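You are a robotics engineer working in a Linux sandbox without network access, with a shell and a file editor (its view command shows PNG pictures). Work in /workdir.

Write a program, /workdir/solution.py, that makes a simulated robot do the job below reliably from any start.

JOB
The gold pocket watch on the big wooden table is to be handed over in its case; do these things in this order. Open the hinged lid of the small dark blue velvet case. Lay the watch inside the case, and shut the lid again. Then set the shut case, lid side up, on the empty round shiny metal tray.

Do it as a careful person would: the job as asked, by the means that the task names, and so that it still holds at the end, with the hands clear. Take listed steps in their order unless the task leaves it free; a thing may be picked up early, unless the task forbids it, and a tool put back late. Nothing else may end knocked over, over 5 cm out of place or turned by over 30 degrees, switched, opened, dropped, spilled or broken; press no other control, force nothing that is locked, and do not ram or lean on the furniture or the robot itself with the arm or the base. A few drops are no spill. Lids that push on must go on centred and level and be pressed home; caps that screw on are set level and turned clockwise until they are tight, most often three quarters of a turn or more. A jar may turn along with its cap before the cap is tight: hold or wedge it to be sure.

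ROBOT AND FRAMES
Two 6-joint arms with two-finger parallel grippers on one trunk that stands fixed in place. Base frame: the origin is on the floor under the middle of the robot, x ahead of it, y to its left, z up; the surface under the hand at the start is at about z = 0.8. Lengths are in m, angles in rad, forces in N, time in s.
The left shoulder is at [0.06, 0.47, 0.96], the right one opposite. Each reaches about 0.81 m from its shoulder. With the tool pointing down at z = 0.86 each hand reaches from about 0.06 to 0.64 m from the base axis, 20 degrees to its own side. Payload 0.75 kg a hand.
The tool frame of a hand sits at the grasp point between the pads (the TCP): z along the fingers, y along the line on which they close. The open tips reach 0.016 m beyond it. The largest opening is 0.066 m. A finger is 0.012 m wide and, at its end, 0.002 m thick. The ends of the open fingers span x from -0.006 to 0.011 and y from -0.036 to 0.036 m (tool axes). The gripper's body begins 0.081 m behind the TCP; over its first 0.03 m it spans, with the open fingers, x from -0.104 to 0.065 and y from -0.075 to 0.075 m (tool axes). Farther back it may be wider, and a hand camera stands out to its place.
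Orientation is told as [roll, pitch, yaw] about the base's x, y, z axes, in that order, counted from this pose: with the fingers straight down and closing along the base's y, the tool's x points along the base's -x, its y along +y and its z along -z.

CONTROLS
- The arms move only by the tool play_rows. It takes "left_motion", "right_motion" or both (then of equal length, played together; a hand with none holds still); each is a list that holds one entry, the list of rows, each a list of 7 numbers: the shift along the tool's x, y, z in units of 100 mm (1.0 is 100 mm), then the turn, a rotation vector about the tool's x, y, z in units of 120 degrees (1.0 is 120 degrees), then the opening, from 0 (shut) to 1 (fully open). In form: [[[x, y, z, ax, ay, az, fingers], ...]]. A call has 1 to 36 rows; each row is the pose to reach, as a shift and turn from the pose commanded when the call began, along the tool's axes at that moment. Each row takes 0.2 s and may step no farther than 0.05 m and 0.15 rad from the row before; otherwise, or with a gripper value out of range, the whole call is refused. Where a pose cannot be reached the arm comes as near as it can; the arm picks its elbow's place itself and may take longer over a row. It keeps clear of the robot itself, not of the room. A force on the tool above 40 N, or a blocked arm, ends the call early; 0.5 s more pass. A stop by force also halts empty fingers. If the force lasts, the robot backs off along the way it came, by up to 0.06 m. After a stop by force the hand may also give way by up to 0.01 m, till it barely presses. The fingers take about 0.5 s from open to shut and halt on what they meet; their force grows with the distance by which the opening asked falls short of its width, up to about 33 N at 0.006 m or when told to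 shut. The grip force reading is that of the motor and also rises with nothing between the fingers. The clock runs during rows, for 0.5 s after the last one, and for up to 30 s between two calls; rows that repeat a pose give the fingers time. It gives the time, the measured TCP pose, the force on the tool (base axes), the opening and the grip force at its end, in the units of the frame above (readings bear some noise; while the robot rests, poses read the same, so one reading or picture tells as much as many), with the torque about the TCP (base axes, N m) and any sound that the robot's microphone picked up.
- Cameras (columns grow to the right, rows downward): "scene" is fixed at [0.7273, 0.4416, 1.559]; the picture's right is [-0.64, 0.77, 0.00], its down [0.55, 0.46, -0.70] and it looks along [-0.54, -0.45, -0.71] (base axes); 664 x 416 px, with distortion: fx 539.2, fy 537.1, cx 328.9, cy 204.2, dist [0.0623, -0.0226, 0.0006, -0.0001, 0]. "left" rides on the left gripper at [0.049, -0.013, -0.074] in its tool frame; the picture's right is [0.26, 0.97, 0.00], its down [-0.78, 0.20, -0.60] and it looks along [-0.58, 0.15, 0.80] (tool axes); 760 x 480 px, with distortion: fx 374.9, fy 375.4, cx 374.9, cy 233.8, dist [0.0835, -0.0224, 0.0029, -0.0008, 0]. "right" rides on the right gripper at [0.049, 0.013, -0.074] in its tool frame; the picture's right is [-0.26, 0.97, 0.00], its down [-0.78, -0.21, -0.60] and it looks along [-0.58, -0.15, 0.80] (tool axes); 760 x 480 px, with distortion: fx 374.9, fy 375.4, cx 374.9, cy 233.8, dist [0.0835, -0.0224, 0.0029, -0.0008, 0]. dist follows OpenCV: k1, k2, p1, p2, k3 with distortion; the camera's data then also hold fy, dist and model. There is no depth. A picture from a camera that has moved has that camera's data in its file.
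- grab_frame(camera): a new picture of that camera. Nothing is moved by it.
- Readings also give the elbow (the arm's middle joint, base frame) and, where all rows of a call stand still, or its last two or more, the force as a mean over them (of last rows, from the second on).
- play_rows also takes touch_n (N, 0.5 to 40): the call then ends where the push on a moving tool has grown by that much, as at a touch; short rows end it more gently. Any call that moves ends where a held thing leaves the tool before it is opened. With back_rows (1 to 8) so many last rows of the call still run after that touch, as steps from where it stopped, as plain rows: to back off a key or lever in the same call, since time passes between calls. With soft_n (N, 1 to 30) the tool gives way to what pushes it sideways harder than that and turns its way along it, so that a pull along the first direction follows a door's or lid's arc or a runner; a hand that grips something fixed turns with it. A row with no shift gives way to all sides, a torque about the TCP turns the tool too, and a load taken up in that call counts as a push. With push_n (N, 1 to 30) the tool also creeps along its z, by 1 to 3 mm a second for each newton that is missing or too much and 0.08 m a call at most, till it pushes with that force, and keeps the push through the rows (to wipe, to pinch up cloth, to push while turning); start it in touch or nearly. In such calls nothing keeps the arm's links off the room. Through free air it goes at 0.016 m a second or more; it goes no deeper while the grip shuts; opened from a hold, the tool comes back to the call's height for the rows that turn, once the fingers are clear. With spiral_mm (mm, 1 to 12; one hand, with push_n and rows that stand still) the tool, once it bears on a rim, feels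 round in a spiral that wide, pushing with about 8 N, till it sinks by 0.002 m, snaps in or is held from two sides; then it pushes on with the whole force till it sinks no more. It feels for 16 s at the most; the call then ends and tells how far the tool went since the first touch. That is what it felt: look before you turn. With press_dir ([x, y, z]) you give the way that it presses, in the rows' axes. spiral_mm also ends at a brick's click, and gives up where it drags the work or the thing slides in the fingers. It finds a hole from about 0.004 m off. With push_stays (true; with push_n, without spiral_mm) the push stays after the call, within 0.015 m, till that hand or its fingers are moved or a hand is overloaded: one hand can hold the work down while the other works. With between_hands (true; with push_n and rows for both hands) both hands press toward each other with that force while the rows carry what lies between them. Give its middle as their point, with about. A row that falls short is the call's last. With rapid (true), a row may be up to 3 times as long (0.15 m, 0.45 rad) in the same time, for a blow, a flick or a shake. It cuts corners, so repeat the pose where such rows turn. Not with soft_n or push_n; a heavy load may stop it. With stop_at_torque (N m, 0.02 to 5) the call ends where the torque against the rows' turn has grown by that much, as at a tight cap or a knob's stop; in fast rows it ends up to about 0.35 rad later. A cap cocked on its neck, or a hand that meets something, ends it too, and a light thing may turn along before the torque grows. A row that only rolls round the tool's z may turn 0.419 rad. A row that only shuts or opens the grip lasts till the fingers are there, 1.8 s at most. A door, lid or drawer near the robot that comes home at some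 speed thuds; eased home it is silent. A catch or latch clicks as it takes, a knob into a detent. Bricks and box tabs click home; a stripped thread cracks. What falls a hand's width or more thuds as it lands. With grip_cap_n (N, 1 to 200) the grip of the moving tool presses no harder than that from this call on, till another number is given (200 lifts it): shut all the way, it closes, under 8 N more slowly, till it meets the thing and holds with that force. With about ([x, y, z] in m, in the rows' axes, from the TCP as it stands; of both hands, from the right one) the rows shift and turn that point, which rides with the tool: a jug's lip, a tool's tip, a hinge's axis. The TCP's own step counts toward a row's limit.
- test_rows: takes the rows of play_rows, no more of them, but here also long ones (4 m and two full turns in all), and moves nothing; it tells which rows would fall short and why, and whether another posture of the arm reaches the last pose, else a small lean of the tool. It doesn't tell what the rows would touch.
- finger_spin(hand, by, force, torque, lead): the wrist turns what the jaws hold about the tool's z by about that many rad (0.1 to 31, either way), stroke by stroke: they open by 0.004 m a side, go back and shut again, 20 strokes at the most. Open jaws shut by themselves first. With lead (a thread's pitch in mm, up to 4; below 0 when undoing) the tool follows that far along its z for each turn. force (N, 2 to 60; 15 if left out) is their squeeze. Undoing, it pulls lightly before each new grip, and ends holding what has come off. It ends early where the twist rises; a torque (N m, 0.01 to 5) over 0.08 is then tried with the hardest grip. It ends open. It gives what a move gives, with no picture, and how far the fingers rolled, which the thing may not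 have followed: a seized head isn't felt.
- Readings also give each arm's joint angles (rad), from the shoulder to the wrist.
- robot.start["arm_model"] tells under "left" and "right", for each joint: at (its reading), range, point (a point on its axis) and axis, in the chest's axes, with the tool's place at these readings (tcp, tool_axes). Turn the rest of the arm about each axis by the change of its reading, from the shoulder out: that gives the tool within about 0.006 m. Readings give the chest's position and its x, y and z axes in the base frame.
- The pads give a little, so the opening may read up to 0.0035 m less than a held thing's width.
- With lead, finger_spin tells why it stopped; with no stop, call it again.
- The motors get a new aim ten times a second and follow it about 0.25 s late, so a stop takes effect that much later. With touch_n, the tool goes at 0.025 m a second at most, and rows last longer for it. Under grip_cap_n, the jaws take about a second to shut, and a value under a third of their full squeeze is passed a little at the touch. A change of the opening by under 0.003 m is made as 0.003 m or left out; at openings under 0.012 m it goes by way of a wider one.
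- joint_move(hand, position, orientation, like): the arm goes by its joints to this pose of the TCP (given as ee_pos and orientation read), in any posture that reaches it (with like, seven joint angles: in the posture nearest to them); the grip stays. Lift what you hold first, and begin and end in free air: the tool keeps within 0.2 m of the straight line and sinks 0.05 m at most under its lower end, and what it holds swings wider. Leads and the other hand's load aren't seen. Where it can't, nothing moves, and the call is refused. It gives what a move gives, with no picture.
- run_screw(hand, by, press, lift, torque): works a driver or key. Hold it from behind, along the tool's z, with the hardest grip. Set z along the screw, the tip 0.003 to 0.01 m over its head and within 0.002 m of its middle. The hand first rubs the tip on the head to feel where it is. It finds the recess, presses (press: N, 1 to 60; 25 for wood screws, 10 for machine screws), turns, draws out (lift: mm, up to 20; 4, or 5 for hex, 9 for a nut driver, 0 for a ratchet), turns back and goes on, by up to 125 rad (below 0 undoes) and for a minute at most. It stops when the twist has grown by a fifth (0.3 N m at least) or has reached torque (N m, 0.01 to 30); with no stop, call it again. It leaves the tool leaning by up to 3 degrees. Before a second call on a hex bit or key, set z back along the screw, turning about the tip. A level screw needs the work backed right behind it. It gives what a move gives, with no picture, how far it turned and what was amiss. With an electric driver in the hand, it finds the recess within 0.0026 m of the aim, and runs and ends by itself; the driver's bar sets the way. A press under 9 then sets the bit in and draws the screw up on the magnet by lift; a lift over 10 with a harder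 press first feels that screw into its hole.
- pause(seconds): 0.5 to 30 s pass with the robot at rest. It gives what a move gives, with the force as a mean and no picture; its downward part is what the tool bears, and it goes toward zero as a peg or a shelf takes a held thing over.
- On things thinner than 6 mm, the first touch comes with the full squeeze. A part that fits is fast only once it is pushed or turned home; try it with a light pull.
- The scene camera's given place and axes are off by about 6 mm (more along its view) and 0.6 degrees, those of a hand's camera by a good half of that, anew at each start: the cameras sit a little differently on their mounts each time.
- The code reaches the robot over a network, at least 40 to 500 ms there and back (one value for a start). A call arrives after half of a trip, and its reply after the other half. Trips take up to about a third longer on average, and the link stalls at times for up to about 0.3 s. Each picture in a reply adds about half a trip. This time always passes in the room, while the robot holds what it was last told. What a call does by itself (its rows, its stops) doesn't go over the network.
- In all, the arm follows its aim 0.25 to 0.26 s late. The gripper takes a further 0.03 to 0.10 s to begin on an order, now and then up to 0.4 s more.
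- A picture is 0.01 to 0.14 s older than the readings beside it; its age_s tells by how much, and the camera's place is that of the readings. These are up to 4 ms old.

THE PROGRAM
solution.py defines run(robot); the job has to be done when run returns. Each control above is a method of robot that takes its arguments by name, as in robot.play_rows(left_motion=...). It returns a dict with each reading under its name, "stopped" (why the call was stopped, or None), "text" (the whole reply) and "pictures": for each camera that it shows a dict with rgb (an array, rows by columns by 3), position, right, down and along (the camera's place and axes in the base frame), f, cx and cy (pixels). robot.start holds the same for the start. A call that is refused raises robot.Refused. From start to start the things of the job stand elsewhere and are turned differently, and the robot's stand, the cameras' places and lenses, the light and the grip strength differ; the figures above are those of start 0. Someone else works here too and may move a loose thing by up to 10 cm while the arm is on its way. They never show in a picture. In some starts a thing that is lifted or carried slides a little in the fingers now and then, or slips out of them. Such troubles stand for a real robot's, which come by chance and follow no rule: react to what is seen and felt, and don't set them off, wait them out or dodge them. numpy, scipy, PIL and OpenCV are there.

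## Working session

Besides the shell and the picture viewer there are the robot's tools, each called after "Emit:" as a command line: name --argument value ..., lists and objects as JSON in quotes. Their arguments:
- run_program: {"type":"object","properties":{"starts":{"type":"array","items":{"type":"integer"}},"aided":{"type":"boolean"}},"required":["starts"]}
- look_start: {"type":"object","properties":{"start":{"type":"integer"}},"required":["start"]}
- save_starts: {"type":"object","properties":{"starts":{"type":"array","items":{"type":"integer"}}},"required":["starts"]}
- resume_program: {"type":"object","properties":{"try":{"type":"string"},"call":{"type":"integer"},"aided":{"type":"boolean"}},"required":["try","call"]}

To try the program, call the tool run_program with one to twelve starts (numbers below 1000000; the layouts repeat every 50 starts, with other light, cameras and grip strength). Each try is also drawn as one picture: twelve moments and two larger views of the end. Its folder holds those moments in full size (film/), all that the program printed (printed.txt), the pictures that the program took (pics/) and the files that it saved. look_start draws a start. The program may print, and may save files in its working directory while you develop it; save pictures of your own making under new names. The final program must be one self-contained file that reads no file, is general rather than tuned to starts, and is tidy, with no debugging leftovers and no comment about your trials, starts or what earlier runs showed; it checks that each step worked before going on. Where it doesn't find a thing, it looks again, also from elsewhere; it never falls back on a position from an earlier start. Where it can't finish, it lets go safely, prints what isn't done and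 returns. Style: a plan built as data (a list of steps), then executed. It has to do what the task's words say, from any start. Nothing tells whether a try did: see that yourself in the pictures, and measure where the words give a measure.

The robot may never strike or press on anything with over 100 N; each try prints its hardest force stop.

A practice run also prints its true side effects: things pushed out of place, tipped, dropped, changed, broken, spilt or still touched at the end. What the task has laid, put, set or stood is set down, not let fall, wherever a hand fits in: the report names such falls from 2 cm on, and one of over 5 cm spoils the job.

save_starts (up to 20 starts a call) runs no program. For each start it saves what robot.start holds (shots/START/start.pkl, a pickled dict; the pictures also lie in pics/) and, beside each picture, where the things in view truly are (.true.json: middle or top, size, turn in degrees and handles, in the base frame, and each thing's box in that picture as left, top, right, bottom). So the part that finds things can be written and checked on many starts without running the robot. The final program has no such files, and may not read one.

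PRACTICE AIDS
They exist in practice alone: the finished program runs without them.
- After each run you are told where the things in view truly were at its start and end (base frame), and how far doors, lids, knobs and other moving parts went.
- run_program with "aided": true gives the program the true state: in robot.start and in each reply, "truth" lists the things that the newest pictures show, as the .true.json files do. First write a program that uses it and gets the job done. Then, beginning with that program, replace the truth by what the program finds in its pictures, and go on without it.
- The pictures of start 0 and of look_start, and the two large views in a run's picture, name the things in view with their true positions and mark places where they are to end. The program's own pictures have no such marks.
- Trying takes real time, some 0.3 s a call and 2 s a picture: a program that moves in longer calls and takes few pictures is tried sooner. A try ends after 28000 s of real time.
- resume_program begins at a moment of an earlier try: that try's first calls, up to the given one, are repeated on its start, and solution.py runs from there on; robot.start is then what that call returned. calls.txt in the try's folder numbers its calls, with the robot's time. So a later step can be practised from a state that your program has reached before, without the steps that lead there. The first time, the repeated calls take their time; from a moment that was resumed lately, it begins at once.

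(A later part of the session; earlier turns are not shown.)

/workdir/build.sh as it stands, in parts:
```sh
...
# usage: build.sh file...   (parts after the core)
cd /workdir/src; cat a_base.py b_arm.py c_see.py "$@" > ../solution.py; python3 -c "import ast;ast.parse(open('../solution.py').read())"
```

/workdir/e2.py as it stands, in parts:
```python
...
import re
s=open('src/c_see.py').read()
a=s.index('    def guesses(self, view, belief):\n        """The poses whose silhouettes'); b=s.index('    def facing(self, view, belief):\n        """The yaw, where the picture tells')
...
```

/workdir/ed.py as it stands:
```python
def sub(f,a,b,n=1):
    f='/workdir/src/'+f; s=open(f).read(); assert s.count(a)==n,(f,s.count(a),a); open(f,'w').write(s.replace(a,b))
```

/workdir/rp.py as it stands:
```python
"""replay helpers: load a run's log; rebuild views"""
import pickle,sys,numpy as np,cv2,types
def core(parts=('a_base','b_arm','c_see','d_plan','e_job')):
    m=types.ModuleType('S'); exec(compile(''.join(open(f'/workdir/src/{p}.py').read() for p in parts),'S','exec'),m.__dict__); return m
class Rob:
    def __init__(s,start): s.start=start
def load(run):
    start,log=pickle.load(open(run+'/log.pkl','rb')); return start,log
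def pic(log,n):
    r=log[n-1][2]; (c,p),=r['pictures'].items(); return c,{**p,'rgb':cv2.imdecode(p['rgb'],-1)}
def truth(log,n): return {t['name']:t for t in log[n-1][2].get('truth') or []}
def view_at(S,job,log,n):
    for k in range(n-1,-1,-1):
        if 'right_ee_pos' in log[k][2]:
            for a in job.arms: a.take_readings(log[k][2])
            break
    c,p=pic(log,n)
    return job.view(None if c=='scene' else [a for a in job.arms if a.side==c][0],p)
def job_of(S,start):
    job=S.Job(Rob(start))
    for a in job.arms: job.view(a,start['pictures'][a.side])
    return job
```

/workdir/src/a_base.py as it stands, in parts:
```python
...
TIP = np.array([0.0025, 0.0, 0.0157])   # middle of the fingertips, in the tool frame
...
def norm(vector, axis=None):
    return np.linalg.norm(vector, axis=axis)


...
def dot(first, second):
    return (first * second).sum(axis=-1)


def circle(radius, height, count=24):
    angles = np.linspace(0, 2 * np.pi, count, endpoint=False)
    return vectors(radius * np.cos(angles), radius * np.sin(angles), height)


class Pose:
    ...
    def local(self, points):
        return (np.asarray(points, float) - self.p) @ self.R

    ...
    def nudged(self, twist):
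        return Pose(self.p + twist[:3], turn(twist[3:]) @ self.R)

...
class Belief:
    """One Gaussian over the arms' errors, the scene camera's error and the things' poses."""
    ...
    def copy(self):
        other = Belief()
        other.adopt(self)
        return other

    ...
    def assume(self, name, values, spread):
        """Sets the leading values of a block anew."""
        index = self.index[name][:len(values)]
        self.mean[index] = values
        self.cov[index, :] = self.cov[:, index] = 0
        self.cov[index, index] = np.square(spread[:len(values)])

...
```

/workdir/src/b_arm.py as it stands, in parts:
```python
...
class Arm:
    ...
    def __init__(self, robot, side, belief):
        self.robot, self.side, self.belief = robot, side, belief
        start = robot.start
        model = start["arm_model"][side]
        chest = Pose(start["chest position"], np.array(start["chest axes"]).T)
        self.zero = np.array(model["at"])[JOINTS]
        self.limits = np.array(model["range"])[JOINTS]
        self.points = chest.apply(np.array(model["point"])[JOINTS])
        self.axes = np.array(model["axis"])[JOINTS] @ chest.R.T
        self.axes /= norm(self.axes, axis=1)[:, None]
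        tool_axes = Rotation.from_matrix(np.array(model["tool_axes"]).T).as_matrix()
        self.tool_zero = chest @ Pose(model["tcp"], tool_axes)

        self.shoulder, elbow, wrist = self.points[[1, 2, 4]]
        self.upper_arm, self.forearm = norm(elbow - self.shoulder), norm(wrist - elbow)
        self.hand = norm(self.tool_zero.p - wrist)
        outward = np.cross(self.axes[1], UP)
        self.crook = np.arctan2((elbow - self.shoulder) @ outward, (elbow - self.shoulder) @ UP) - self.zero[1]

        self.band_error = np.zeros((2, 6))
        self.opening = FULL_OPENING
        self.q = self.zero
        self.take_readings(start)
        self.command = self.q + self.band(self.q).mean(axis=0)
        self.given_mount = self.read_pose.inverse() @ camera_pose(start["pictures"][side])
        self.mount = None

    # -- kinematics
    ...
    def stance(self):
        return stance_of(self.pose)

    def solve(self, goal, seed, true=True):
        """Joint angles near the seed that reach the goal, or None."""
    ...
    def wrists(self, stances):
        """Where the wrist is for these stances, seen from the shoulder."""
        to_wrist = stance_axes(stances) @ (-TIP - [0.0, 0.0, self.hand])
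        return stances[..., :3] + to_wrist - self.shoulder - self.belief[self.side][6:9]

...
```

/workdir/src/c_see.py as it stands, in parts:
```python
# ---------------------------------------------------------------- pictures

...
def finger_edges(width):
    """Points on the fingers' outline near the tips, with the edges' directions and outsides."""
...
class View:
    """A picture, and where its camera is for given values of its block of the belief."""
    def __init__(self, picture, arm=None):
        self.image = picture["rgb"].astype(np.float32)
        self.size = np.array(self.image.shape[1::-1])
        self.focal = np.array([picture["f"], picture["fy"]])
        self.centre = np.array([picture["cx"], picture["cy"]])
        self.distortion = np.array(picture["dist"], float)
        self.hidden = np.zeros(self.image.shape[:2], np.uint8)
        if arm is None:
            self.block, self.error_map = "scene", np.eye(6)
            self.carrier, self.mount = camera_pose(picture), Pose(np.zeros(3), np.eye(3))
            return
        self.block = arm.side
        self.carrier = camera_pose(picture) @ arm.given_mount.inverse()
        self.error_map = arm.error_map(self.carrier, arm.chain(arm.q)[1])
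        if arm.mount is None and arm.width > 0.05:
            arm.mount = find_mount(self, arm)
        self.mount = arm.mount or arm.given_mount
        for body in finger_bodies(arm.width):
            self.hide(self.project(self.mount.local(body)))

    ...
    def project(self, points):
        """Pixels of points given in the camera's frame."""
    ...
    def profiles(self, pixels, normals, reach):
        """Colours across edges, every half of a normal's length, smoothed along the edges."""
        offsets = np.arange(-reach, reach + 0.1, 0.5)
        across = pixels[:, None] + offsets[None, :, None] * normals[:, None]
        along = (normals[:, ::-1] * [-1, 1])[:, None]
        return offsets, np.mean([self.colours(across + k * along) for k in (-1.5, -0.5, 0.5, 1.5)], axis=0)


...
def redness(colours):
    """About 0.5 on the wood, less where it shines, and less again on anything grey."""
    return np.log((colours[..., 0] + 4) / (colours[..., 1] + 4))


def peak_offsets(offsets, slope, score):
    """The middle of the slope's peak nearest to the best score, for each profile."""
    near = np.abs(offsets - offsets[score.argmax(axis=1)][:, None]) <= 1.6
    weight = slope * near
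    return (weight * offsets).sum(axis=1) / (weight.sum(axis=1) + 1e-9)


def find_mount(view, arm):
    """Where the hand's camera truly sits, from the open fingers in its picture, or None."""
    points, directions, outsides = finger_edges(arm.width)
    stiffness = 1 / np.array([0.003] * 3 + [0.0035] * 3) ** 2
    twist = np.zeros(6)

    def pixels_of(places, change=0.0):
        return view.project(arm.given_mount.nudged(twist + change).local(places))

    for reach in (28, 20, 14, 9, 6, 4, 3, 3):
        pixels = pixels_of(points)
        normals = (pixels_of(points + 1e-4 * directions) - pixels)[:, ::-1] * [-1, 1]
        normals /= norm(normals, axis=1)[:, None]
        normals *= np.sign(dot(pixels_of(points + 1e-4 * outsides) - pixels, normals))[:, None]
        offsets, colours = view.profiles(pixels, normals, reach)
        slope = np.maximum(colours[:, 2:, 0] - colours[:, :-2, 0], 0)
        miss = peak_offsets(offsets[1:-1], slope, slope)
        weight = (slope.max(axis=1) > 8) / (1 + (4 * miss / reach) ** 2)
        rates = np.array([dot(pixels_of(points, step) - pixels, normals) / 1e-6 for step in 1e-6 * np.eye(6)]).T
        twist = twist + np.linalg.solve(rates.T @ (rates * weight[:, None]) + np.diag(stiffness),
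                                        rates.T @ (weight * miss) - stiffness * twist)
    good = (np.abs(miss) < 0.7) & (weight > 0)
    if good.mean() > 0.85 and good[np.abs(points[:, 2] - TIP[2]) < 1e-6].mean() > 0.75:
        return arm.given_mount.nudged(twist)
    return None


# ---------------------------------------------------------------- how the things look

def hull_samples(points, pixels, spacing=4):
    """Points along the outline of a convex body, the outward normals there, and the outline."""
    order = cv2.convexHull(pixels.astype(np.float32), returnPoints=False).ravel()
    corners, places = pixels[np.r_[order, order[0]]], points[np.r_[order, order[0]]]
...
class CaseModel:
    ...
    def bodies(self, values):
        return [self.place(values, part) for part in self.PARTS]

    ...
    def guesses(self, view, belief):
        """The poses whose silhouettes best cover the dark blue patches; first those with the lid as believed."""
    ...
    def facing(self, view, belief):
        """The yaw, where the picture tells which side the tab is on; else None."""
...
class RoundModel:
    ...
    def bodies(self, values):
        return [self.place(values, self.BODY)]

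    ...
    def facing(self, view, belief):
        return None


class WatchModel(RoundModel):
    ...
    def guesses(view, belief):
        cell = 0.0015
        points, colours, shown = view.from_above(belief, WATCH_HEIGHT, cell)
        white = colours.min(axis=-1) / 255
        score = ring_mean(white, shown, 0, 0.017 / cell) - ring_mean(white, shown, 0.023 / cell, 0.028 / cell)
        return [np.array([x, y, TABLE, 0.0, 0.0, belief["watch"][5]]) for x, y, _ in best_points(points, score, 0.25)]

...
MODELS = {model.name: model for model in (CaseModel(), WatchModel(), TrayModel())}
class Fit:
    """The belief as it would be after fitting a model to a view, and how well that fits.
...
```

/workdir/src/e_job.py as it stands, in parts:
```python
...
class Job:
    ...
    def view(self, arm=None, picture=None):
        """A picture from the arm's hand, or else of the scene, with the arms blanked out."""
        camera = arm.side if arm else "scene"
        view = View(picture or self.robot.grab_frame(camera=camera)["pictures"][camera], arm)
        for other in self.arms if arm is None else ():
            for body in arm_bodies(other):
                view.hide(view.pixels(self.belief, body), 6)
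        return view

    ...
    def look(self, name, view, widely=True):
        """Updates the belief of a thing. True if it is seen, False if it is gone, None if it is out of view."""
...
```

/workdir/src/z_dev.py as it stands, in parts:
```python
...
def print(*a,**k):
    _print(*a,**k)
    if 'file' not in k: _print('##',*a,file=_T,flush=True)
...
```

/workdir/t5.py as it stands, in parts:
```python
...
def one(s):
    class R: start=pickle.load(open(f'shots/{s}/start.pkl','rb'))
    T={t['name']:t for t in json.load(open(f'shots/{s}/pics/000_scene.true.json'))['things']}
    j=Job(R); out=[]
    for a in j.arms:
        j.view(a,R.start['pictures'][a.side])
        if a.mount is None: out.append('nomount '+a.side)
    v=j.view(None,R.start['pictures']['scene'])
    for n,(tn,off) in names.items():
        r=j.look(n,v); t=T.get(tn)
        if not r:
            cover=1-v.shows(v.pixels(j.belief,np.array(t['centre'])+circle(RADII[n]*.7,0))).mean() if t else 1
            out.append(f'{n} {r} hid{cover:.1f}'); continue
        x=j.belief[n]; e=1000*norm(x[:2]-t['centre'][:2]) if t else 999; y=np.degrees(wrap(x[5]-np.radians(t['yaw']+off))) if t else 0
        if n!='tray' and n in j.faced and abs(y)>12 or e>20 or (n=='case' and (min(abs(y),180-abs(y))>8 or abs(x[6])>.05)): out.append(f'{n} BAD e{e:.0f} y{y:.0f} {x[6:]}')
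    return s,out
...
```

View /workdir/v/a.png

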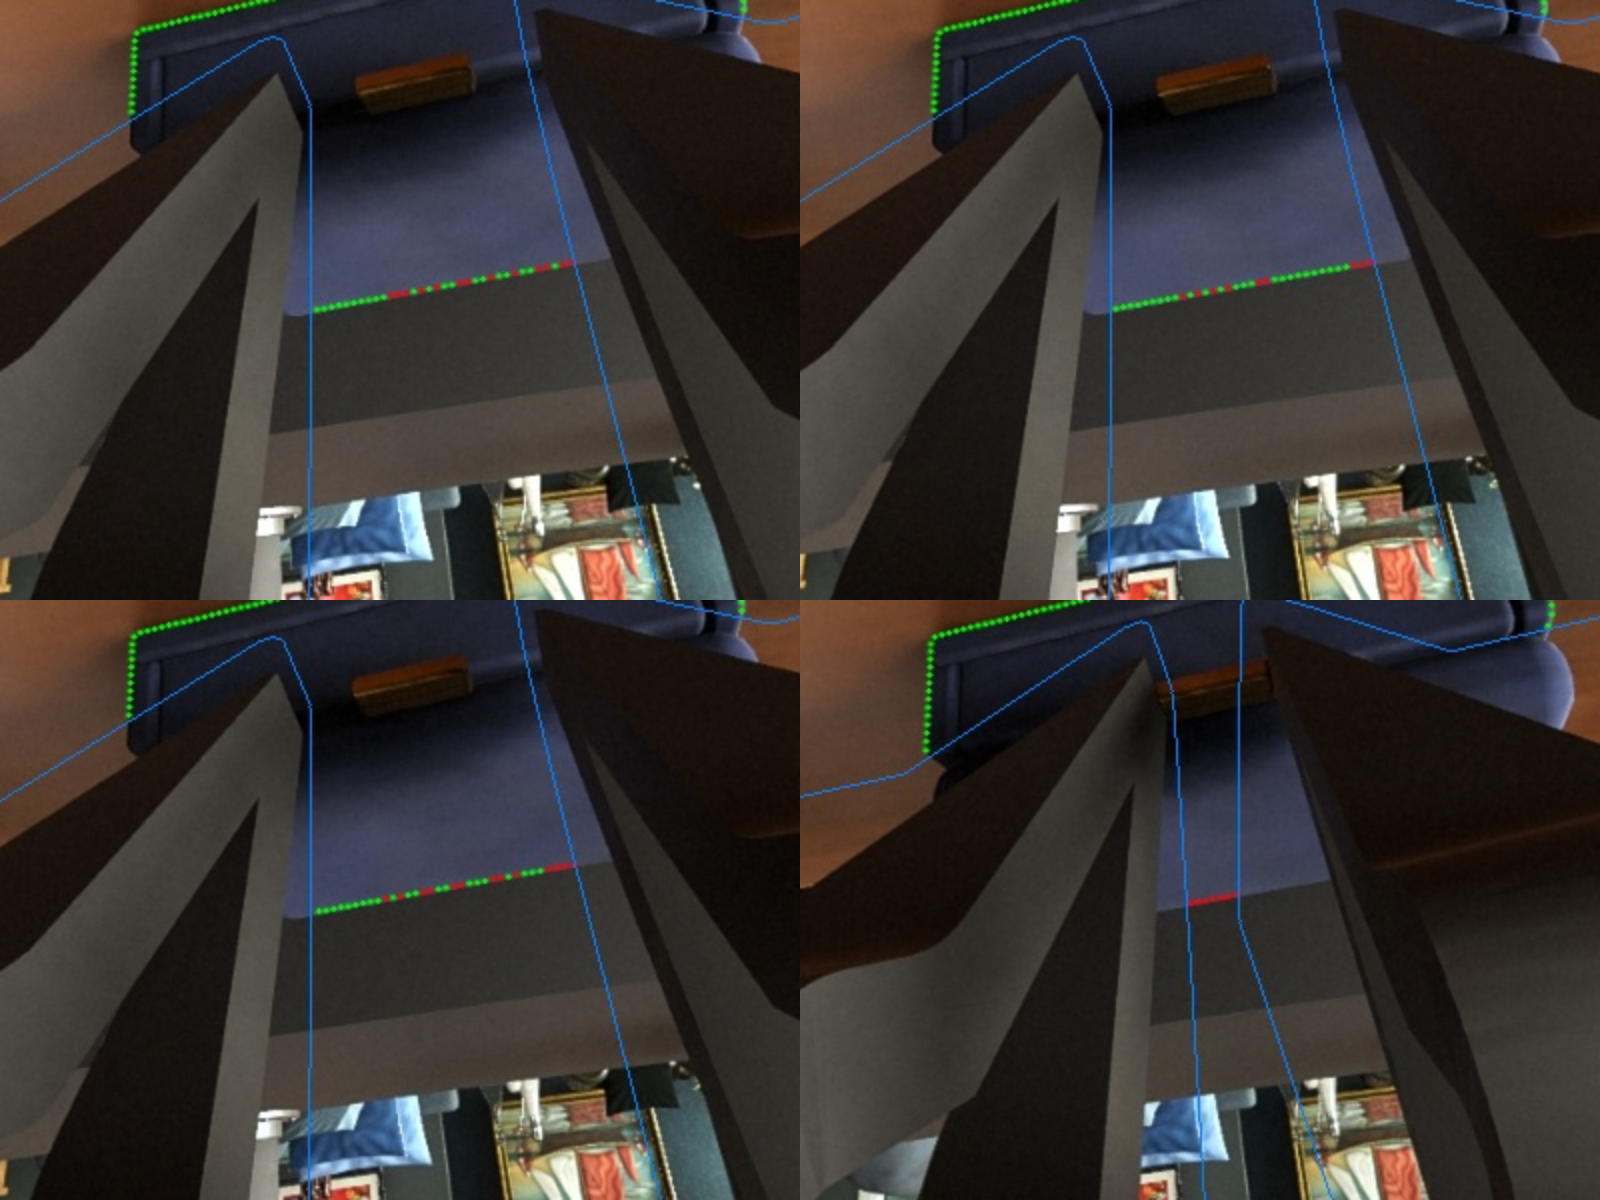

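```bash
cd /workdir && cat > m1.py <<'E'
import rp,numpy as np,cv2,pickle,glob,sys,inspect
S=rp.core()
src=open('src/c_see.py').read(); f=src[src.index('def find_mount'):src.index('# ---------------------------------------------------------------- how the things look')]
f=f.replace("    if good.mean() > 0.85","    DBG.update(locals())\n    if good.mean() > 0.85")
S.DBG={}; exec(f,S.__dict__)
run=sys.argv[1]; side=sys.argv[2]
start,log=rp.load(run); job=S.Job(rp.Rob(start)); arm=[a for a in job.arms if a.side==side][0]
ims=[]
def show(tag,pic):
    D=S.DBG; tip=np.abs(D['points'][:,2]-S.TIP[2])<1e-6
    print(tag,round(arm.width,4),'good %.2f tips %.2f'%(D['good'].mean(),D['good'][tip].mean()),np.round(1000*D['twist'],1))
    im=cv2.cvtColor(pic['rgb'],cv2.COLOR_RGB2BGR)[120:420,60:700]; im=cv2.resize(im,None,fx=1.25,fy=1.25)
    for p,g in zip(D['pixels'],D['good']): cv2.circle(im,tuple(np.int32(((p+.5-[60,120])*1.25-.5)*16)),20,(0,255,0) if g else (0,0,255),-1,cv2.LINE_AA,4)
    ims.append(im)
job.view(arm,start['pictures'][side]); show('start',start['pictures'][side])
for n in range(1,len(log)+1):
    r=log[n-1][2]
    if side in (r.get('pictures') or {}) and log[n-1][0]=='grab_frame':
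        arm.mount=None; S.DBG.clear(); rp.view_at(S,job,log,n)
        if S.DBG: show(n,rp.pic(log,n)[1])
k=np.linspace(0,len(ims)-1,6).astype(int); ims=[ims[i] for i in k]; print(k)
cv2.imwrite('v/a.png',np.vstack([np.hstack(ims[i:i+2]) for i in (0,2,4)]))
E
python3 m1.py runs/017_start1314 right
```

```text
start 0.066 good 0.50 tips 0.44 [ -0.7  -2.8  10.4  10.2  -0.4 -15.5]
10 0.066 good 0.72 tips 0.62 [ 1.  -0.4  4.6  2.   0.8 -2.3]
89 0.0602 good 0.51 tips 0.56 [ 1.4  0.3  3.3  0.2  1.4 -0.1]
91 0.0602 good 0.68 tips 1.00 [ 0.8 -0.4  4.9  1.7  1.2 -2. ]
93 0.0602 good 0.69 tips 1.00 [ 0.8 -0.3  4.8  1.6  1.  -1.8]
114 0.0554 good 0.46 tips 0.50 [ 3.2 -1.2 -1.1  6.6  1.7 -9.5]
116 0.0554 good 0.38 tips 0.06 [  6.1  -2.   -7.5   8.9   0.3 -11.9]
230 0.066 good 0.50 tips 0.50 [ 1.1 -0.3  4.7  1.2  0.9 -1.5]
232 0.066 good 0.74 tips 1.00 [ 1.  -0.3  4.6  1.6  0.9 -2. ]
234 0.066 good 0.32 tips 0.00 [ 2.  -0.4 11.   0.   1.   0.1]
236 0.0595 good 0.25 tips 0.00 [ 1.8 -0.5 11.4 -0.3  1.1 -0.1]
238 0.0595 good 0.28 tips 0.00 [ 2.  -0.5 12.8  0.   1.1 -0.3]
241 0.0595 good 0.25 tips 0.00 [ 0.9 -0.3  5.   0.5  0.2 -0.8]
243 0.0595 good 0.21 tips 0.00 [ 0.8 -0.3  4.8  0.2  0.2 -0.4]
245 0.0595 good 0.28 tips 0.00 [ 2.  -0.5 13.2 -0.4  0.9  0.3]
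248 0.066 good 0.67 tips 1.00 [ 1.  -0.3  4.8  1.6  0.6 -2.3]
[ 0  3  6  9 12 15]
```

View /workdir/v/a.png

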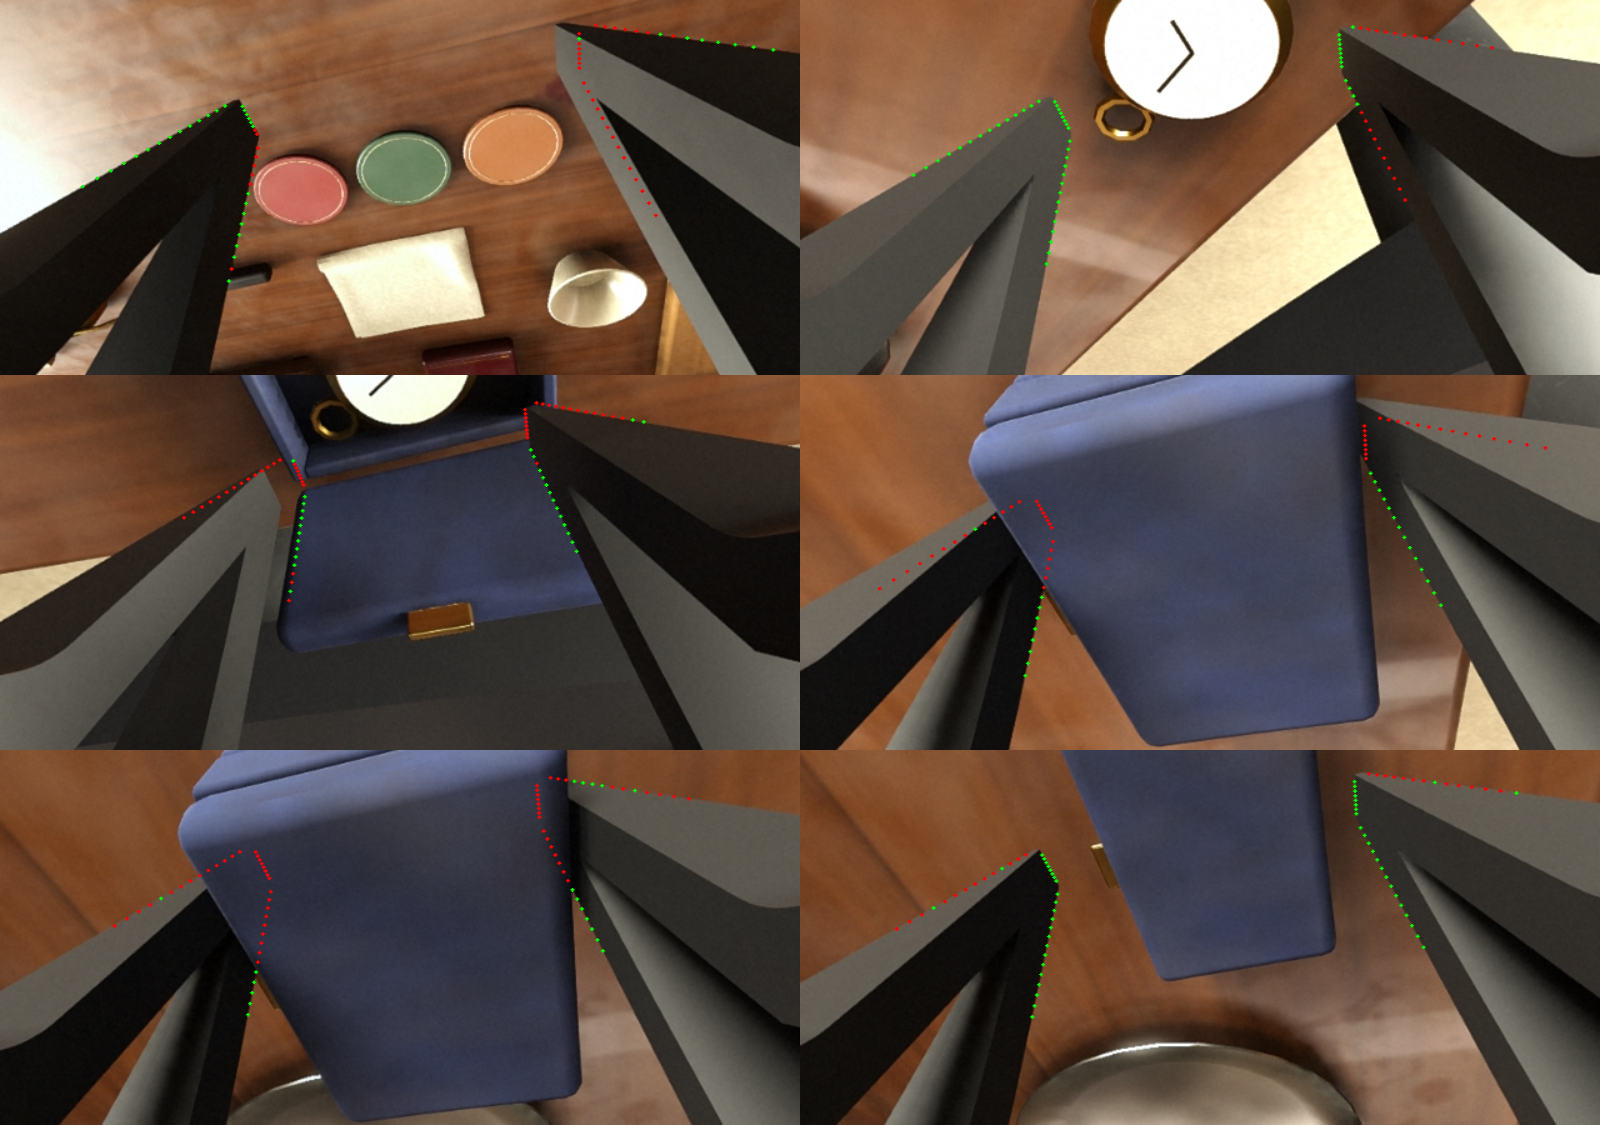

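```bash
cd /workdir && ls shots | wc -l && ls shots | tr '\n' ' ' && cat > m2.py <<'E'
"""collect hand pictures with open fingers -> v/mounts.pkl"""
import rp,numpy as np,cv2,pickle,glob,sys
from multiprocessing import Pool
cv2.setNumThreads(1)
def small(p): return {**p,'rgb':cv2.imencode('.png',p['rgb'])[1]}
def one(run):
    S=rp.core(); out=[]
    if run.startswith('shots'): start,log=pickle.load(open(run+'/start.pkl','rb')),[]
    else: start,log=rp.load(run)
    job=S.Job(rp.Rob(start))
    for a in job.arms:
        pics=[(0,a.width,small(start['pictures'][a.side]))]; w=a.width
        for n,(name,args,r) in enumerate(log,1):
            w=r.get(a.side+'_grip_width',w)
            if name=='grab_frame' and a.side in r['pictures'] and w>0.03: pics.append((n,w,r['pictures'][a.side]))
        pics=pics[:4]+pics[4::5]
        out.append((run,a.side,(a.given_mount.p,a.given_mount.R),pics))
    return out
runs=sorted(glob.glob('runs/01[4567]_*'))+sorted(glob.glob('shots/*'))
R=sum(Pool(4).map(one,runs),[]); pickle.dump(R,open('v/mounts.pkl','wb')); print(len(R),sum(len(r[3]) for r in R))
E
python3 m2.py; nproc; free -g | head -2
```

```text
40
0 1 10 11 12 13 14 15 16 17 18 19 2 20 21 22 23 24 25 26 27 28 29 3 30 31 32 33 34 35 36 37 38 39 4 5 6 7 8 9 176 994
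2
               total        used        free      shared  buff/cache   available
Mem:               3           0           1           0           2           3
```

```bash
cd /workdir && cat > m3.py <<'E'
import rp,numpy as np,cv2,pickle,sys,types
from multiprocessing import Pool
cv2.setNumThreads(1)
S=rp.core(); dot,norm=S.dot,S.norm
def fit(view,given,width,measure,reaches=(28,20,14,9,6,4,3,3),twist=np.zeros(6)):
    points,directions,outsides=S.finger_edges(width)
    stiffness=1/np.array([0.003]*3+[0.0035]*3)**2
    def pixels_of(places,change=0.0): return view.project(given.nudged(twist+change).local(places))
    for reach in reaches:
        pixels=pixels_of(points)
        normals=(pixels_of(points+1e-4*directions)-pixels)[:,::-1]*[-1,1]; normals/=norm(normals,axis=1)[:,None]
        normals*=np.sign(dot(pixels_of(points+1e-4*outsides)-pixels,normals))[:,None]
        offsets,slope,score,least=measure(view,pixels,normals,reach)
        miss=S.peak_offsets(offsets,slope,score)
        weight=(score.max(axis=1)>least)/(1+(4*miss/reach)**2)
        rates=np.array([dot(pixels_of(points,step)-pixels,normals)/1e-6 for step in 1e-6*np.eye(6)]).T
        twist=twist+np.linalg.solve(rates.T@(rates*weight[:,None])+np.diag(stiffness),rates.T@(weight*miss)-stiffness*twist)
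    good=(np.abs(miss)<0.7)&(weight>0); tip=np.abs(points[:,2]-S.TIP[2])<1e-6
    return good.mean(),good[tip].mean(),given.nudged(twist).local(S.TIP),twist
def lin(k,least):
    def m(view,pixels,normals,reach):
        o,c=view.profiles(pixels,normals,reach); s=np.maximum((c[:,2:]-c[:,:-2])@[1,0,-k],0); return o[1:-1],s,s,least
    return m
def grey(view,pixels,normals,reach):
    o,c=view.profiles(pixels,normals,reach+3); inner,outer,before,after=c[:,:-12],c[:,12:],c[:,5:-7],c[:,7:-5]
    s=norm(after-before,axis=-1)
    spread=lambda x:np.ptp(x,axis=-1)
    pl=(spread(inner)<28)&((spread(outer)>spread(inner)+14)|(outer.min(axis=-1)>np.maximum(inner.max(axis=-1),170)))
    return o[6:-6],s,s*pl,4
M={'old':lin(0,8),'k.6':lin(.6,4),'k.8':lin(.8,3),'k.9':lin(.9,3),'grey':grey}
def one(item):
    run,side,gm,pics=item; given=S.Pose(*gm); out=[]
    for n,w,p in pics:
        v=S.View({**p,'rgb':cv2.imdecode(p['rgb'],-1)})
        out.append((n,w,{k:fit(v,given,w,m) for k,m in M.items()}))
    return run,side,out
if __name__=='__main__':
    R=Pool(2).map(one,pickle.load(open('v/mounts.pkl','rb'))); pickle.dump(R,open('v/mfits.pkl','wb'))
    rows={k:[] for k in M}; nobest=[]
    for run,side,out in R:
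        best=max((f for n,w,F in out if w>.05 for f in F.values()),key=lambda f:f[0])
        if best[0]<.85: nobest.append((run,side,round(best[0],2))); continue
        for n,w,F in out:
            for k,f in F.items(): rows[k].append((n==0,w>.05,f[0],f[1],1000*norm(f[2]-best[2])))
    print(nobest)
    for k,r in rows.items():
        r=np.array(r)
        for nm,sel in (('start',r[:,0]>0),('wide',(r[:,0]==0)&(r[:,1]>0)),('narrow',r[:,1]==0)):
            q=r[sel]; print(k,nm,len(q),'right %.2f'%(q[:,4]<.8).mean(),' '.join(f'>{t}: {(a:=(q[:,2]>t)&(q[:,3]>t-.1)).mean():.2f} max{q[a,4].max(initial=0):.1f}' for t in (.85,.75,.65,.55)))
E
time python3 m3.py
```

```text
[('shots/16', 'right', np.float64(0.79))]
old start 175 right 0.91 >0.85: 0.82 max0.3 >0.75: 0.84 max0.3 >0.65: 0.87 max0.3 >0.55: 0.93 max7.6
old wide 529 right 0.85 >0.85: 0.39 max0.5 >0.75: 0.47 max0.5 >0.65: 0.51 max0.6 >0.55: 0.57 max3.4
old narrow 289 right 0.10 >0.85: 0.12 max1.9 >0.75: 0.19 max1.9 >0.65: 0.24 max1.9 >0.55: 0.29 max2.1
k.6 start 175 right 0.95 >0.85: 0.83 max0.3 >0.75: 0.87 max0.3 >0.65: 0.91 max0.3 >0.55: 0.95 max1.2
k.6 wide 529 right 0.91 >0.85: 0.48 max0.5 >0.75: 0.53 max0.5 >0.65: 0.57 max0.5 >0.55: 0.60 max2.7
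k.6 narrow 289 right 0.09 >0.85: 0.03 max1.7 >0.75: 0.10 max1.7 >0.65: 0.14 max2.0 >0.55: 0.24 max2.2
k.8 start 175 right 0.96 >0.85: 0.85 max0.3 >0.75: 0.89 max0.3 >0.65: 0.91 max0.3 >0.55: 0.96 max0.3
k.8 wide 529 right 0.94 >0.85: 0.51 max0.4 >0.75: 0.55 max0.4 >0.65: 0.59 max1.5 >0.55: 0.62 max2.0
k.8 narrow 289 right 0.09 >0.85: 0.03 max1.5 >0.75: 0.08 max1.8 >0.65: 0.12 max1.9 >0.55: 0.20 max2.2
k.9 start 175 right 0.96 >0.85: 0.84 max0.3 >0.75: 0.89 max0.3 >0.65: 0.90 max0.3 >0.55: 0.96 max0.8
k.9 wide 529 right 0.94 >0.85: 0.50 max0.4 >0.75: 0.55 max0.4 >0.65: 0.59 max1.6 >0.55: 0.62 max2.0
k.9 narrow 289 right 0.08 >0.85: 0.03 max1.6 >0.75: 0.07 max1.9 >0.65: 0.12 max1.9 >0.55: 0.19 max2.2
grey start 175 right 1.00 >0.85: 0.94 max0.3 >0.75: 0.98 max0.3 >0.65: 0.98 max0.3 >0.55: 1.00 max0.3
grey wide 529 right 0.95 >0.85: 0.52 max0.6 >0.75: 0.56 max0.6 >0.65: 0.60 max0.6 >0.55: 0.63 max1.4
grey narrow 289 right 0.20 >0.85: 0.11 max1.8 >0.75: 0.22 max1.8 >0.65: 0.31 max1.8 >0.55: 0.42 max2.1
real	0m22.279s
user	0m42.611s
sys	0m0.896s
```

Emit:
save_starts --starts '[2000,2051,2102,2153,2204,2255,2306,2357,2408,2459,2510,2561,2612,2663,2714,2765,2816,2867,2918,2969]'

```text
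shots/2000: start.pkl, pics/000_scene.true.json, pics/000_right.true.json, pics/000_left.true.json
shots/2051: start.pkl, pics/000_scene.true.json, pics/000_right.true.json, pics/000_left.true.json
shots/2102: start.pkl, pics/000_scene.true.json, pics/000_right.true.json, pics/000_left.true.json
shots/2153: start.pkl, pics/000_scene.true.json, pics/000_right.true.json, pics/000_left.true.json
shots/2204: start.pkl, pics/000_scene.true.json, pics/000_right.true.json, pics/000_left.true.json
shots/2255: start.pkl, pics/000_scene.true.json, pics/000_right.true.json, pics/000_left.true.json
shots/2306: start.pkl, pics/000_scene.true.json, pics/000_right.true.json, pics/000_left.true.json
shots/2357: start.pkl, pics/000_scene.true.json, pics/000_right.true.json, pics/000_left.true.json
shots/2408: start.pkl, pics/000_scene.true.json, pics/000_right.true.json, pics/000_left.true.json
shots/2459: start.pkl, pics/000_scene.true.json, pics/000_right.true.json, pics/000_left.true.json
shots/2510: start.pkl, pics/000_scene.true.json, pics/000_right.true.json, pics/000_left.true.json
shots/2561: start.pkl, pics/000_scene.true.json, pics/000_right.true.json, pics/000_left.true.json
shots/2612: start.pkl, pics/000_scene.true.json, pics/000_right.true.json, pics/000_left.true.json
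shots/2663: start.pkl, pics/000_scene.true.json, pics/000_right.true.json, pics/000_left.true.json
shots/2714: start.pkl, pics/000_scene.true.json, pics/000_right.true.json, pics/000_left.true.json
shots/2765: start.pkl, pics/000_scene.true.json, pics/000_right.true.json, pics/000_left.true.json
shots/2816: start.pkl, pics/000_scene.true.json, pics/000_right.true.json, pics/000_left.true.json
shots/2867: start.pkl, pics/000_scene.true.json, pics/000_right.true.json, pics/000_left.true.json
shots/2918: start.pkl, pics/000_scene.true.json, pics/000_right.true.json, pics/000_left.true.json
shots/2969: start.pkl, pics/000_scene.true.json, pics/000_right.true.json, pics/000_left.true.json
```

Emit:
save_starts --starts '[3020,3071,3122,3173,3224,3275,3326,3377,3428,3479,3530,3581,3632,3683,3734,3785,3836,3887,3938,3989]'

```text
shots/3020: start.pkl, pics/000_scene.true.json, pics/000_right.true.json, pics/000_left.true.json
shots/3071: start.pkl, pics/000_scene.true.json, pics/000_right.true.json, pics/000_left.true.json
shots/3122: start.pkl, pics/000_scene.true.json, pics/000_right.true.json, pics/000_left.true.json
shots/3173: start.pkl, pics/000_scene.true.json, pics/000_right.true.json, pics/000_left.true.json
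shots/3224: start.pkl, pics/000_scene.true.json, pics/000_right.true.json, pics/000_left.true.json
shots/3275: start.pkl, pics/000_scene.true.json, pics/000_right.true.json, pics/000_left.true.json
shots/3326: start.pkl, pics/000_scene.true.json, pics/000_right.true.json, pics/000_left.true.json
shots/3377: start.pkl, pics/000_scene.true.json, pics/000_right.true.json, pics/000_left.true.json
shots/3428: start.pkl, pics/000_scene.true.json, pics/000_right.true.json, pics/000_left.true.json
shots/3479: start.pkl, pics/000_scene.true.json, pics/000_right.true.json, pics/000_left.true.json
shots/3530: start.pkl, pics/000_scene.true.json, pics/000_right.true.json, pics/000_left.true.json
shots/3581: start.pkl, pics/000_scene.true.json, pics/000_right.true.json, pics/000_left.true.json
shots/3632: start.pkl, pics/000_scene.true.json, pics/000_right.true.json, pics/000_left.true.json
shots/3683: start.pkl, pics/000_scene.true.json, pics/000_right.true.json, pics/000_left.true.json
shots/3734: start.pkl, pics/000_scene.true.json, pics/000_right.true.json, pics/000_left.true.json
shots/3785: start.pkl, pics/000_scene.true.json, pics/000_right.true.json, pics/000_left.true.json
shots/3836: start.pkl, pics/000_scene.true.json, pics/000_right.true.json, pics/000_left.true.json
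shots/3887: start.pkl, pics/000_scene.true.json, pics/000_right.true.json, pics/000_left.true.json
shots/3938: start.pkl, pics/000_scene.true.json, pics/000_right.true.json, pics/000_left.true.json
shots/3989: start.pkl, pics/000_scene.true.json, pics/000_right.true.json, pics/000_left.true.json
```

```bash
cd /workdir && cp -r src old/src_017 && python3 - <<'E'
from ed import sub
s=open('src/c_see.py').read()
old=s[s.index('def find_mount'):s.index('# ---------------------------------------------------------------- how the things look')]
new='''def find_mount(view, arm):
    """Where the hand's camera truly sits, by the open fingers in its picture; and the share of them that fits."""
    points, directions, outsides = finger_edges(arm.width)
    stiffness = 1 / np.array([0.003] * 3 + [0.0035] * 3) ** 2
    twist = np.zeros(6)

    def pixels_of(places, change=0.0):
        return view.project(arm.given_mount.nudged(twist + change).local(places))

    for reach in (28, 20, 14, 9, 6, 4, 3, 3):
        pixels = pixels_of(points)
        normals = (pixels_of(points + 1e-4 * directions) - pixels)[:, ::-1] * [-1, 1]
        normals /= norm(normals, axis=1)[:, None]
        normals *= np.sign(dot(pixels_of(points + 1e-4 * outsides) - pixels, normals))[:, None]
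        offsets, colours = view.profiles(pixels, normals, reach + 3)
        inner, outer = colours[:, :-12], colours[:, 12:]
        # The fingers are grey, from black to light; what lies behind them is coloured or in glare.
        tint = np.ptp(inner, axis=-1)
        distinct = (np.ptp(outer, axis=-1) > tint + 14) | (outer.min(axis=-1) > np.maximum(inner.max(axis=-1), 170))
        slope = norm(colours[:, 7:-5] - colours[:, 5:-7], axis=-1)
        score = slope * ((tint < 28) & distinct)
        miss = peak_offsets(offsets[6:-6], slope, score)
        weight = (score.max(axis=1) > 4) / (1 + (4 * miss / reach) ** 2)
        rates = np.array([dot(pixels_of(points, step) - pixels, normals) / 1e-6 for step in 1e-6 * np.eye(6)]).T
        twist = twist + np.linalg.solve(rates.T @ (rates * weight[:, None]) + np.diag(stiffness),
                                        rates.T @ (weight * miss) - stiffness * twist)
    good = (np.abs(miss) < 0.7) & (weight > 0)
    at_tips = np.abs(points[:, 2] - TIP[2]) < 1e-6
    return arm.given_mount.nudged(twist), min(good.mean(), good[at_tips].mean() + 0.1)


'''
sub('c_see.py',old,new)
sub('c_see.py','''        if arm.mount is None and arm.width > 0.05:
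            arm.mount = find_mount(self, arm)
        self.mount = arm.mount or arm.given_mount
''','''        if arm.mount_share < 0.85 and arm.width > 0.05:
            mount, share = find_mount(self, arm)
            if share > arm.mount_share:
                arm.mount, arm.mount_share = mount, share
        self.mount = arm.mount
''')
sub('b_arm.py','''        self.mount = None
''','''        # The given place of the camera holds until more than this share of the fingers' outline fits another.
        self.mount, self.mount_share = self.given_mount, 0.5
''')
E
sed -i "s/if a.mount is None: out.append('nomount '+a.side)/if a.mount_share<.7: out.append(f'mount {a.side} {a.mount_share:.2f}')/; s/Pool(4)/Pool(2)/" t5.py
./build.sh d_plan.py e_job.py z_dev.py
```

```text
(no output)
```

```bash
cd /workdir && time python3 t5.py 2000; python3 - <<'E'
import rp,numpy as np,pickle,glob
S=rp.core(); rows=[]
for run in sorted(glob.glob('shots/*'))+sorted(glob.glob('runs/01[4567]_*')):
    start=pickle.load(open(run+'/start.pkl','rb')) if run[0]=='s' else rp.load(run)[0]
    job=S.Job(rp.Rob(start))
    for a in job.arms: rows.append((round(float(S.norm(a.wrists(a.stance))),3),round(float(a.q[2]),2),run.split('/')[1],a.side[0],np.round(a.stance[:3],2).tolist()))
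rows.sort(reverse=True); print(len(rows),a.crook,a.upper_arm+a.forearm)
for r in rows[:14]: print(r)
print(np.percentile([r[4][2] for r in rows],[0,5,50,100]))
E
```

```text
40 [(2051, ['case BAD e35 y1 [1.82395888e-05]', 'watch BAD e33 y-3 []', 'tray BAD e25 y-120 []']), (2153, ['watch None hid0.4']), (2765, ['tray None hid0.0']), (2816, ['mount right 0.69']), (2918, ['mount right 0.60']), (3581, ['mount right 0.66']), (3683, ['watch BAD e327 y34 []']), (3887, ['watch None hid1.0']), (3989, ['mount right 0.60'])]
256 0.1961683100672803 0.6057890147910352
(0.604, 0.33, '1', 'l', [0.28, -0.04, 0.98])
(0.603, 0.37, '015_start51', 'l', [0.29, -0.04, 0.98])
(0.602, 0.33, '3530', 'l', [0.29, -0.01, 1.02])
(0.602, 0.23, '2051', 'l', [0.35, -0.0, 0.97])
(0.599, 0.43, '39', 'l', [0.35, 0.0, 0.97])
(0.599, 0.43, '3734', 'l', [0.35, 0.0, 0.98])
(0.599, 0.43, '015_start39', 'l', [0.35, 0.0, 0.97])
(0.597, 0.48, '34', 'l', [0.29, -0.03, 0.98])
(0.597, 0.48, '015_start34', 'l', [0.29, -0.03, 0.98])
(0.596, 0.52, '3224', 'l', [0.29, 0.01, 1.04])
(0.596, 0.5, '6', 'l', [0.35, 0.02, 0.99])
(0.593, 0.56, '24', 'l', [0.29, -0.03, 0.97])
(0.593, 0.56, '014_start24', 'l', [0.29, -0.03, 0.97])
(0.592, 0.57, '016_start204', 'l', [0.29, 0.01, 1.04])
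[0.97 0.97 1.03 1.11]
real	0m8.459s
user	0m15.182s
sys	0m1.117s
```

```bash
cd /workdir && cat > t8.py <<'E'
import pickle,numpy as np,cv2,json,sys,rp
S=rp.core(); ims=[]
names={'case':'velvet jewel case','watch':'pocket watch','tray':'tarnished salver'}
for s in sys.argv[1:]:
    start=pickle.load(open(f'shots/{s}/start.pkl','rb')); j=rp.job_of(S,start)
    T={t['name']:t for t in json.load(open(f'shots/{s}/pics/000_scene.true.json'))['things']}
    v=j.view(None,start['pictures']['scene']); im=cv2.cvtColor(start['pictures']['scene']['rgb'],cv2.COLOR_RGB2BGR).copy()
    cs,_=cv2.findContours(v.hidden,cv2.RETR_LIST,cv2.CHAIN_APPROX_SIMPLE);cv2.drawContours(im,cs,-1,(255,128,0),1)
    print(s,'cam',np.round(start['pictures']['scene']['position'],3))
    for n,tn in names.items():
        fits=[]; f0=S.Fit.__init__
        def spy(self,*a,**k): f0(self,*a,**k); fits.append(self)
        S.Fit.__init__=spy; r=j.look(n,v); S.Fit.__init__=f0
        t=T.get(tn); print('  ',n,r,np.round(j.belief[n][:3],3),t and t['centre'],[(round(float(f.share),2),round(float(f.seen),2),np.round(f.belief[n][:2],2).tolist()) for f in fits])
        if t: cv2.drawMarker(im,tuple(np.int32(v.pixels(S.Belief(),np.array(t['centre'])))),(0,0,255),cv2.MARKER_CROSS,10)
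        if r:
            for b in S.MODELS[n].bodies(j.belief[n]): cv2.polylines(im,[cv2.convexHull(np.int32(v.pixels(j.belief,b)))],True,(0,255,0),1)
    ims.append(im)
if len(ims)%2: ims.append(0*ims[0])
cv2.imwrite('v/a.png',np.vstack([np.hstack(ims[i:i+2]) for i in range(0,len(ims),2)]))
E
python3 t8.py 2051 2765 3683 2153
```

```text
2051 cam [1.166 0.251 1.622]
   case True [ 0.409 -0.361  0.8  ] [0.433, -0.337, 0.811] [(1.0, 1.0, [0.41, -0.36]), (1.0, 1.0, [0.41, -0.36]), (1.0, 1.0, [0.41, -0.36]), (0.58, 1.0, [0.4, -0.37])]
   watch True [ 0.22  -0.132  0.8  ] [0.246, -0.112, 0.806] [(0.71, 1.0, [0.22, -0.13]), (0.32, 0.79, [0.56, 0.32])]
   tray True [0.341 0.088 0.8  ] [0.362, 0.102, 0.808] [(0.9, 1.0, [0.34, 0.09])]
2765 cam [ 0.522 -0.535  1.484]
   case True [ 0.532 -0.156  0.8  ] [0.538, -0.142, 0.811] [(1.0, 1.0, [0.53, -0.16]), (1.0, 1.0, [0.53, -0.16]), (1.0, 1.0, [0.53, -0.16]), (0.83, 1.0, [0.53, -0.16])]
   watch True [ 0.411 -0.199  0.8  ] [0.416, -0.185, 0.806] [(0.92, 1.0, [0.41, -0.2])]
   tray None [0. 0. 0.] [0.432, 0.217, 0.808] [(0.52, 1.0, [0.42, 0.2]), (0.25, 1.0, [0.7, 0.64]), (0.09, 1.0, [0.63, 0.64]), (0.5, 1.0, [0.42, 0.2]), (0.26, 1.0, [0.7, 0.64]), (0.2, 1.0, [0.63, 0.64])]
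3683 cam [0.675 0.245 1.616]
   case True [ 0.424 -0.174  0.8  ] [0.415, -0.179, 0.811] [(1.0, 1.0, [0.42, -0.17]), (1.0, 1.0, [0.42, -0.17]), (0.73, 1.0, [0.42, -0.17]), (0.86, 1.0, [0.42, -0.18])]
   watch True [ 0.637 -0.03   0.8  ] [0.313, 0.018, 0.806] [(0.93, 0.58, [0.64, -0.03]), (0.44, 0.75, [0.7, -0.28]), (0.21, 1.0, [0.32, 0.22])]
   tray True [0.401 0.213 0.8  ] [0.393, 0.204, 0.808] [(0.97, 0.88, [0.4, 0.21])]
2153 cam [0.712 0.468 1.839]
   case True [ 0.397 -0.247  0.8  ] [0.406, -0.234, 0.811] [(1.0, 1.0, [0.4, -0.25]), (1.0, 1.0, [0.4, -0.25]), (0.81, 1.0, [0.4, -0.24]), (0.81, 1.0, [0.4, -0.25])]
   watch None [0. 0. 0.] [0.25, -0.047, 0.806] [(0.0, 0.0, [0.24, -0.06]), (0.0, 0.0, [0.24, -0.06])]
   tray True [0.419 0.037 0.8  ] [0.429, 0.045, 0.808] [(1.0, 1.0, [0.42, 0.04])]
```

View /workdir/v/a.png

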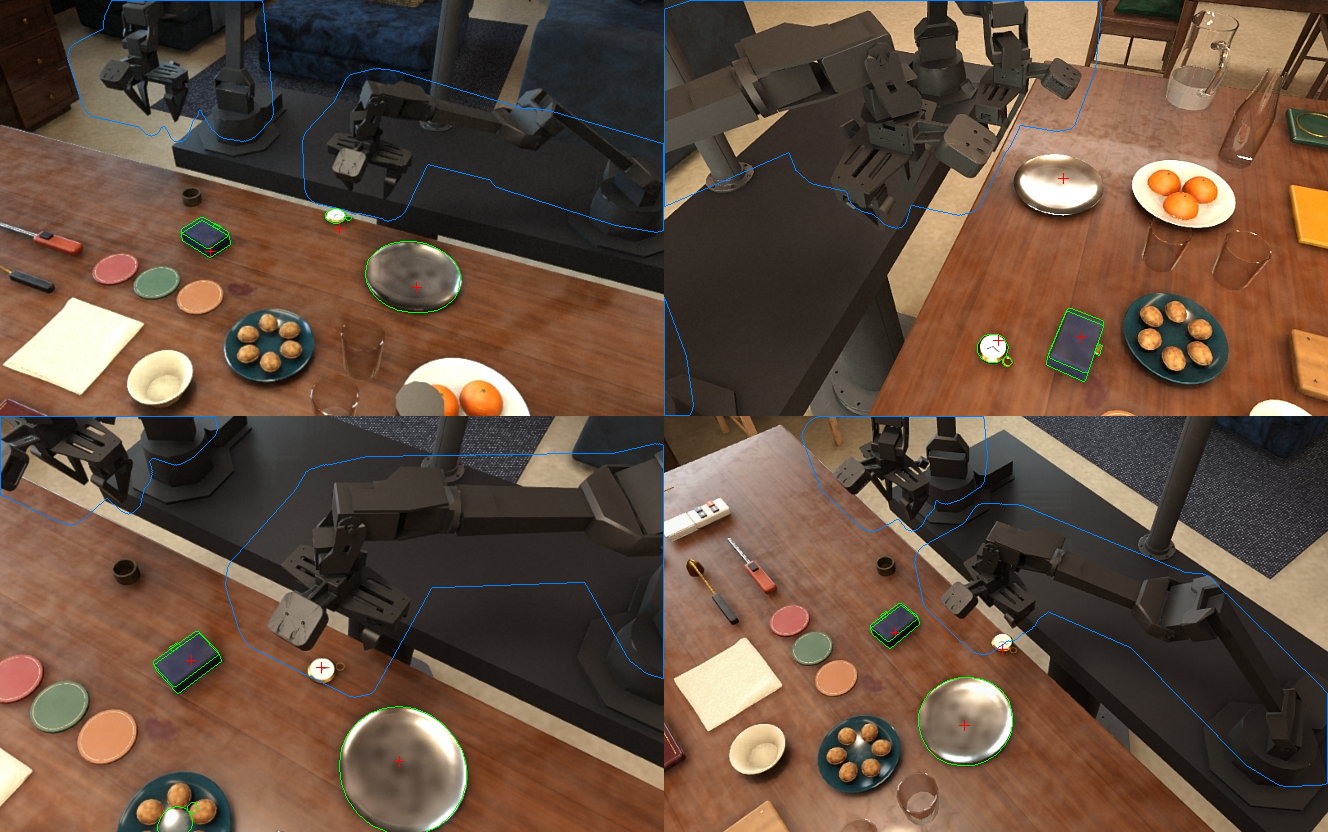

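```bash
cd /workdir && python3 - <<'E'
import pickle,numpy as np,cv2,json,sys,rp
S=rp.core()
start=pickle.load(open('shots/2765/start.pkl','rb')); j=rp.job_of(S,start); v=j.view(None,start['pictures']['scene'])
g=S.MODELS['tray'].guesses(v,j.belief); print(g)
b=j.belief.copy(); b.assume('tray',g[0],S.FLAT); f=S.Fit(b,v,S.MODELS['tray'],0.018)
im=cv2.cvtColor(start['pictures']['scene']['rgb'],cv2.COLOR_RGB2BGR)[135:235,330:460]; im=cv2.resize(im,None,fx=6,fy=6,interpolation=cv2.INTER_CUBIC)
red=S.redness(v.image)[135:235,330:460]; r=cv2.applyColorMap(cv2.resize(np.uint8(np.clip(red/0.7,0,1)*255),None,fx=6,fy=6,interpolation=cv2.INTER_NEAREST),cv2.COLORMAP_JET)
for p,ok in zip(f.pixels,f.good):
    for i in (im,r): cv2.circle(i,tuple(np.int32((p+.5-[330,135])*6)),3,(0,255,0) if ok else (0,0,255),-1)
cv2.imwrite('v/a.png',np.hstack([im,r]))
# the watch in 3683 with nothing masked
start=pickle.load(open('shots/3683/start.pkl','rb')); j=rp.job_of(S,start); v=S.View(start['pictures']['scene'])
M=S.MODELS['watch']
for g in M.guesses(v,j.belief):
    b=j.belief.copy(); b.assume('watch',g,S.FLAT); f=S.Fit(b,v,M,0.018); print(g[:2],f.share,f.seen,M.facing(v,f.belief))
E
```

```text
[array([0.425, 0.196, 0.8  , 0.   , 0.   , 0.   ]), array([0.698, 0.634, 0.8  , 0.   , 0.   , 0.   ]), array([0.629, 0.631, 0.8  , 0.   , 0.   , 0.   ])]
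[0.3185 0.0205] 0.9166666666666666 1.0 2.3414864380084173
```

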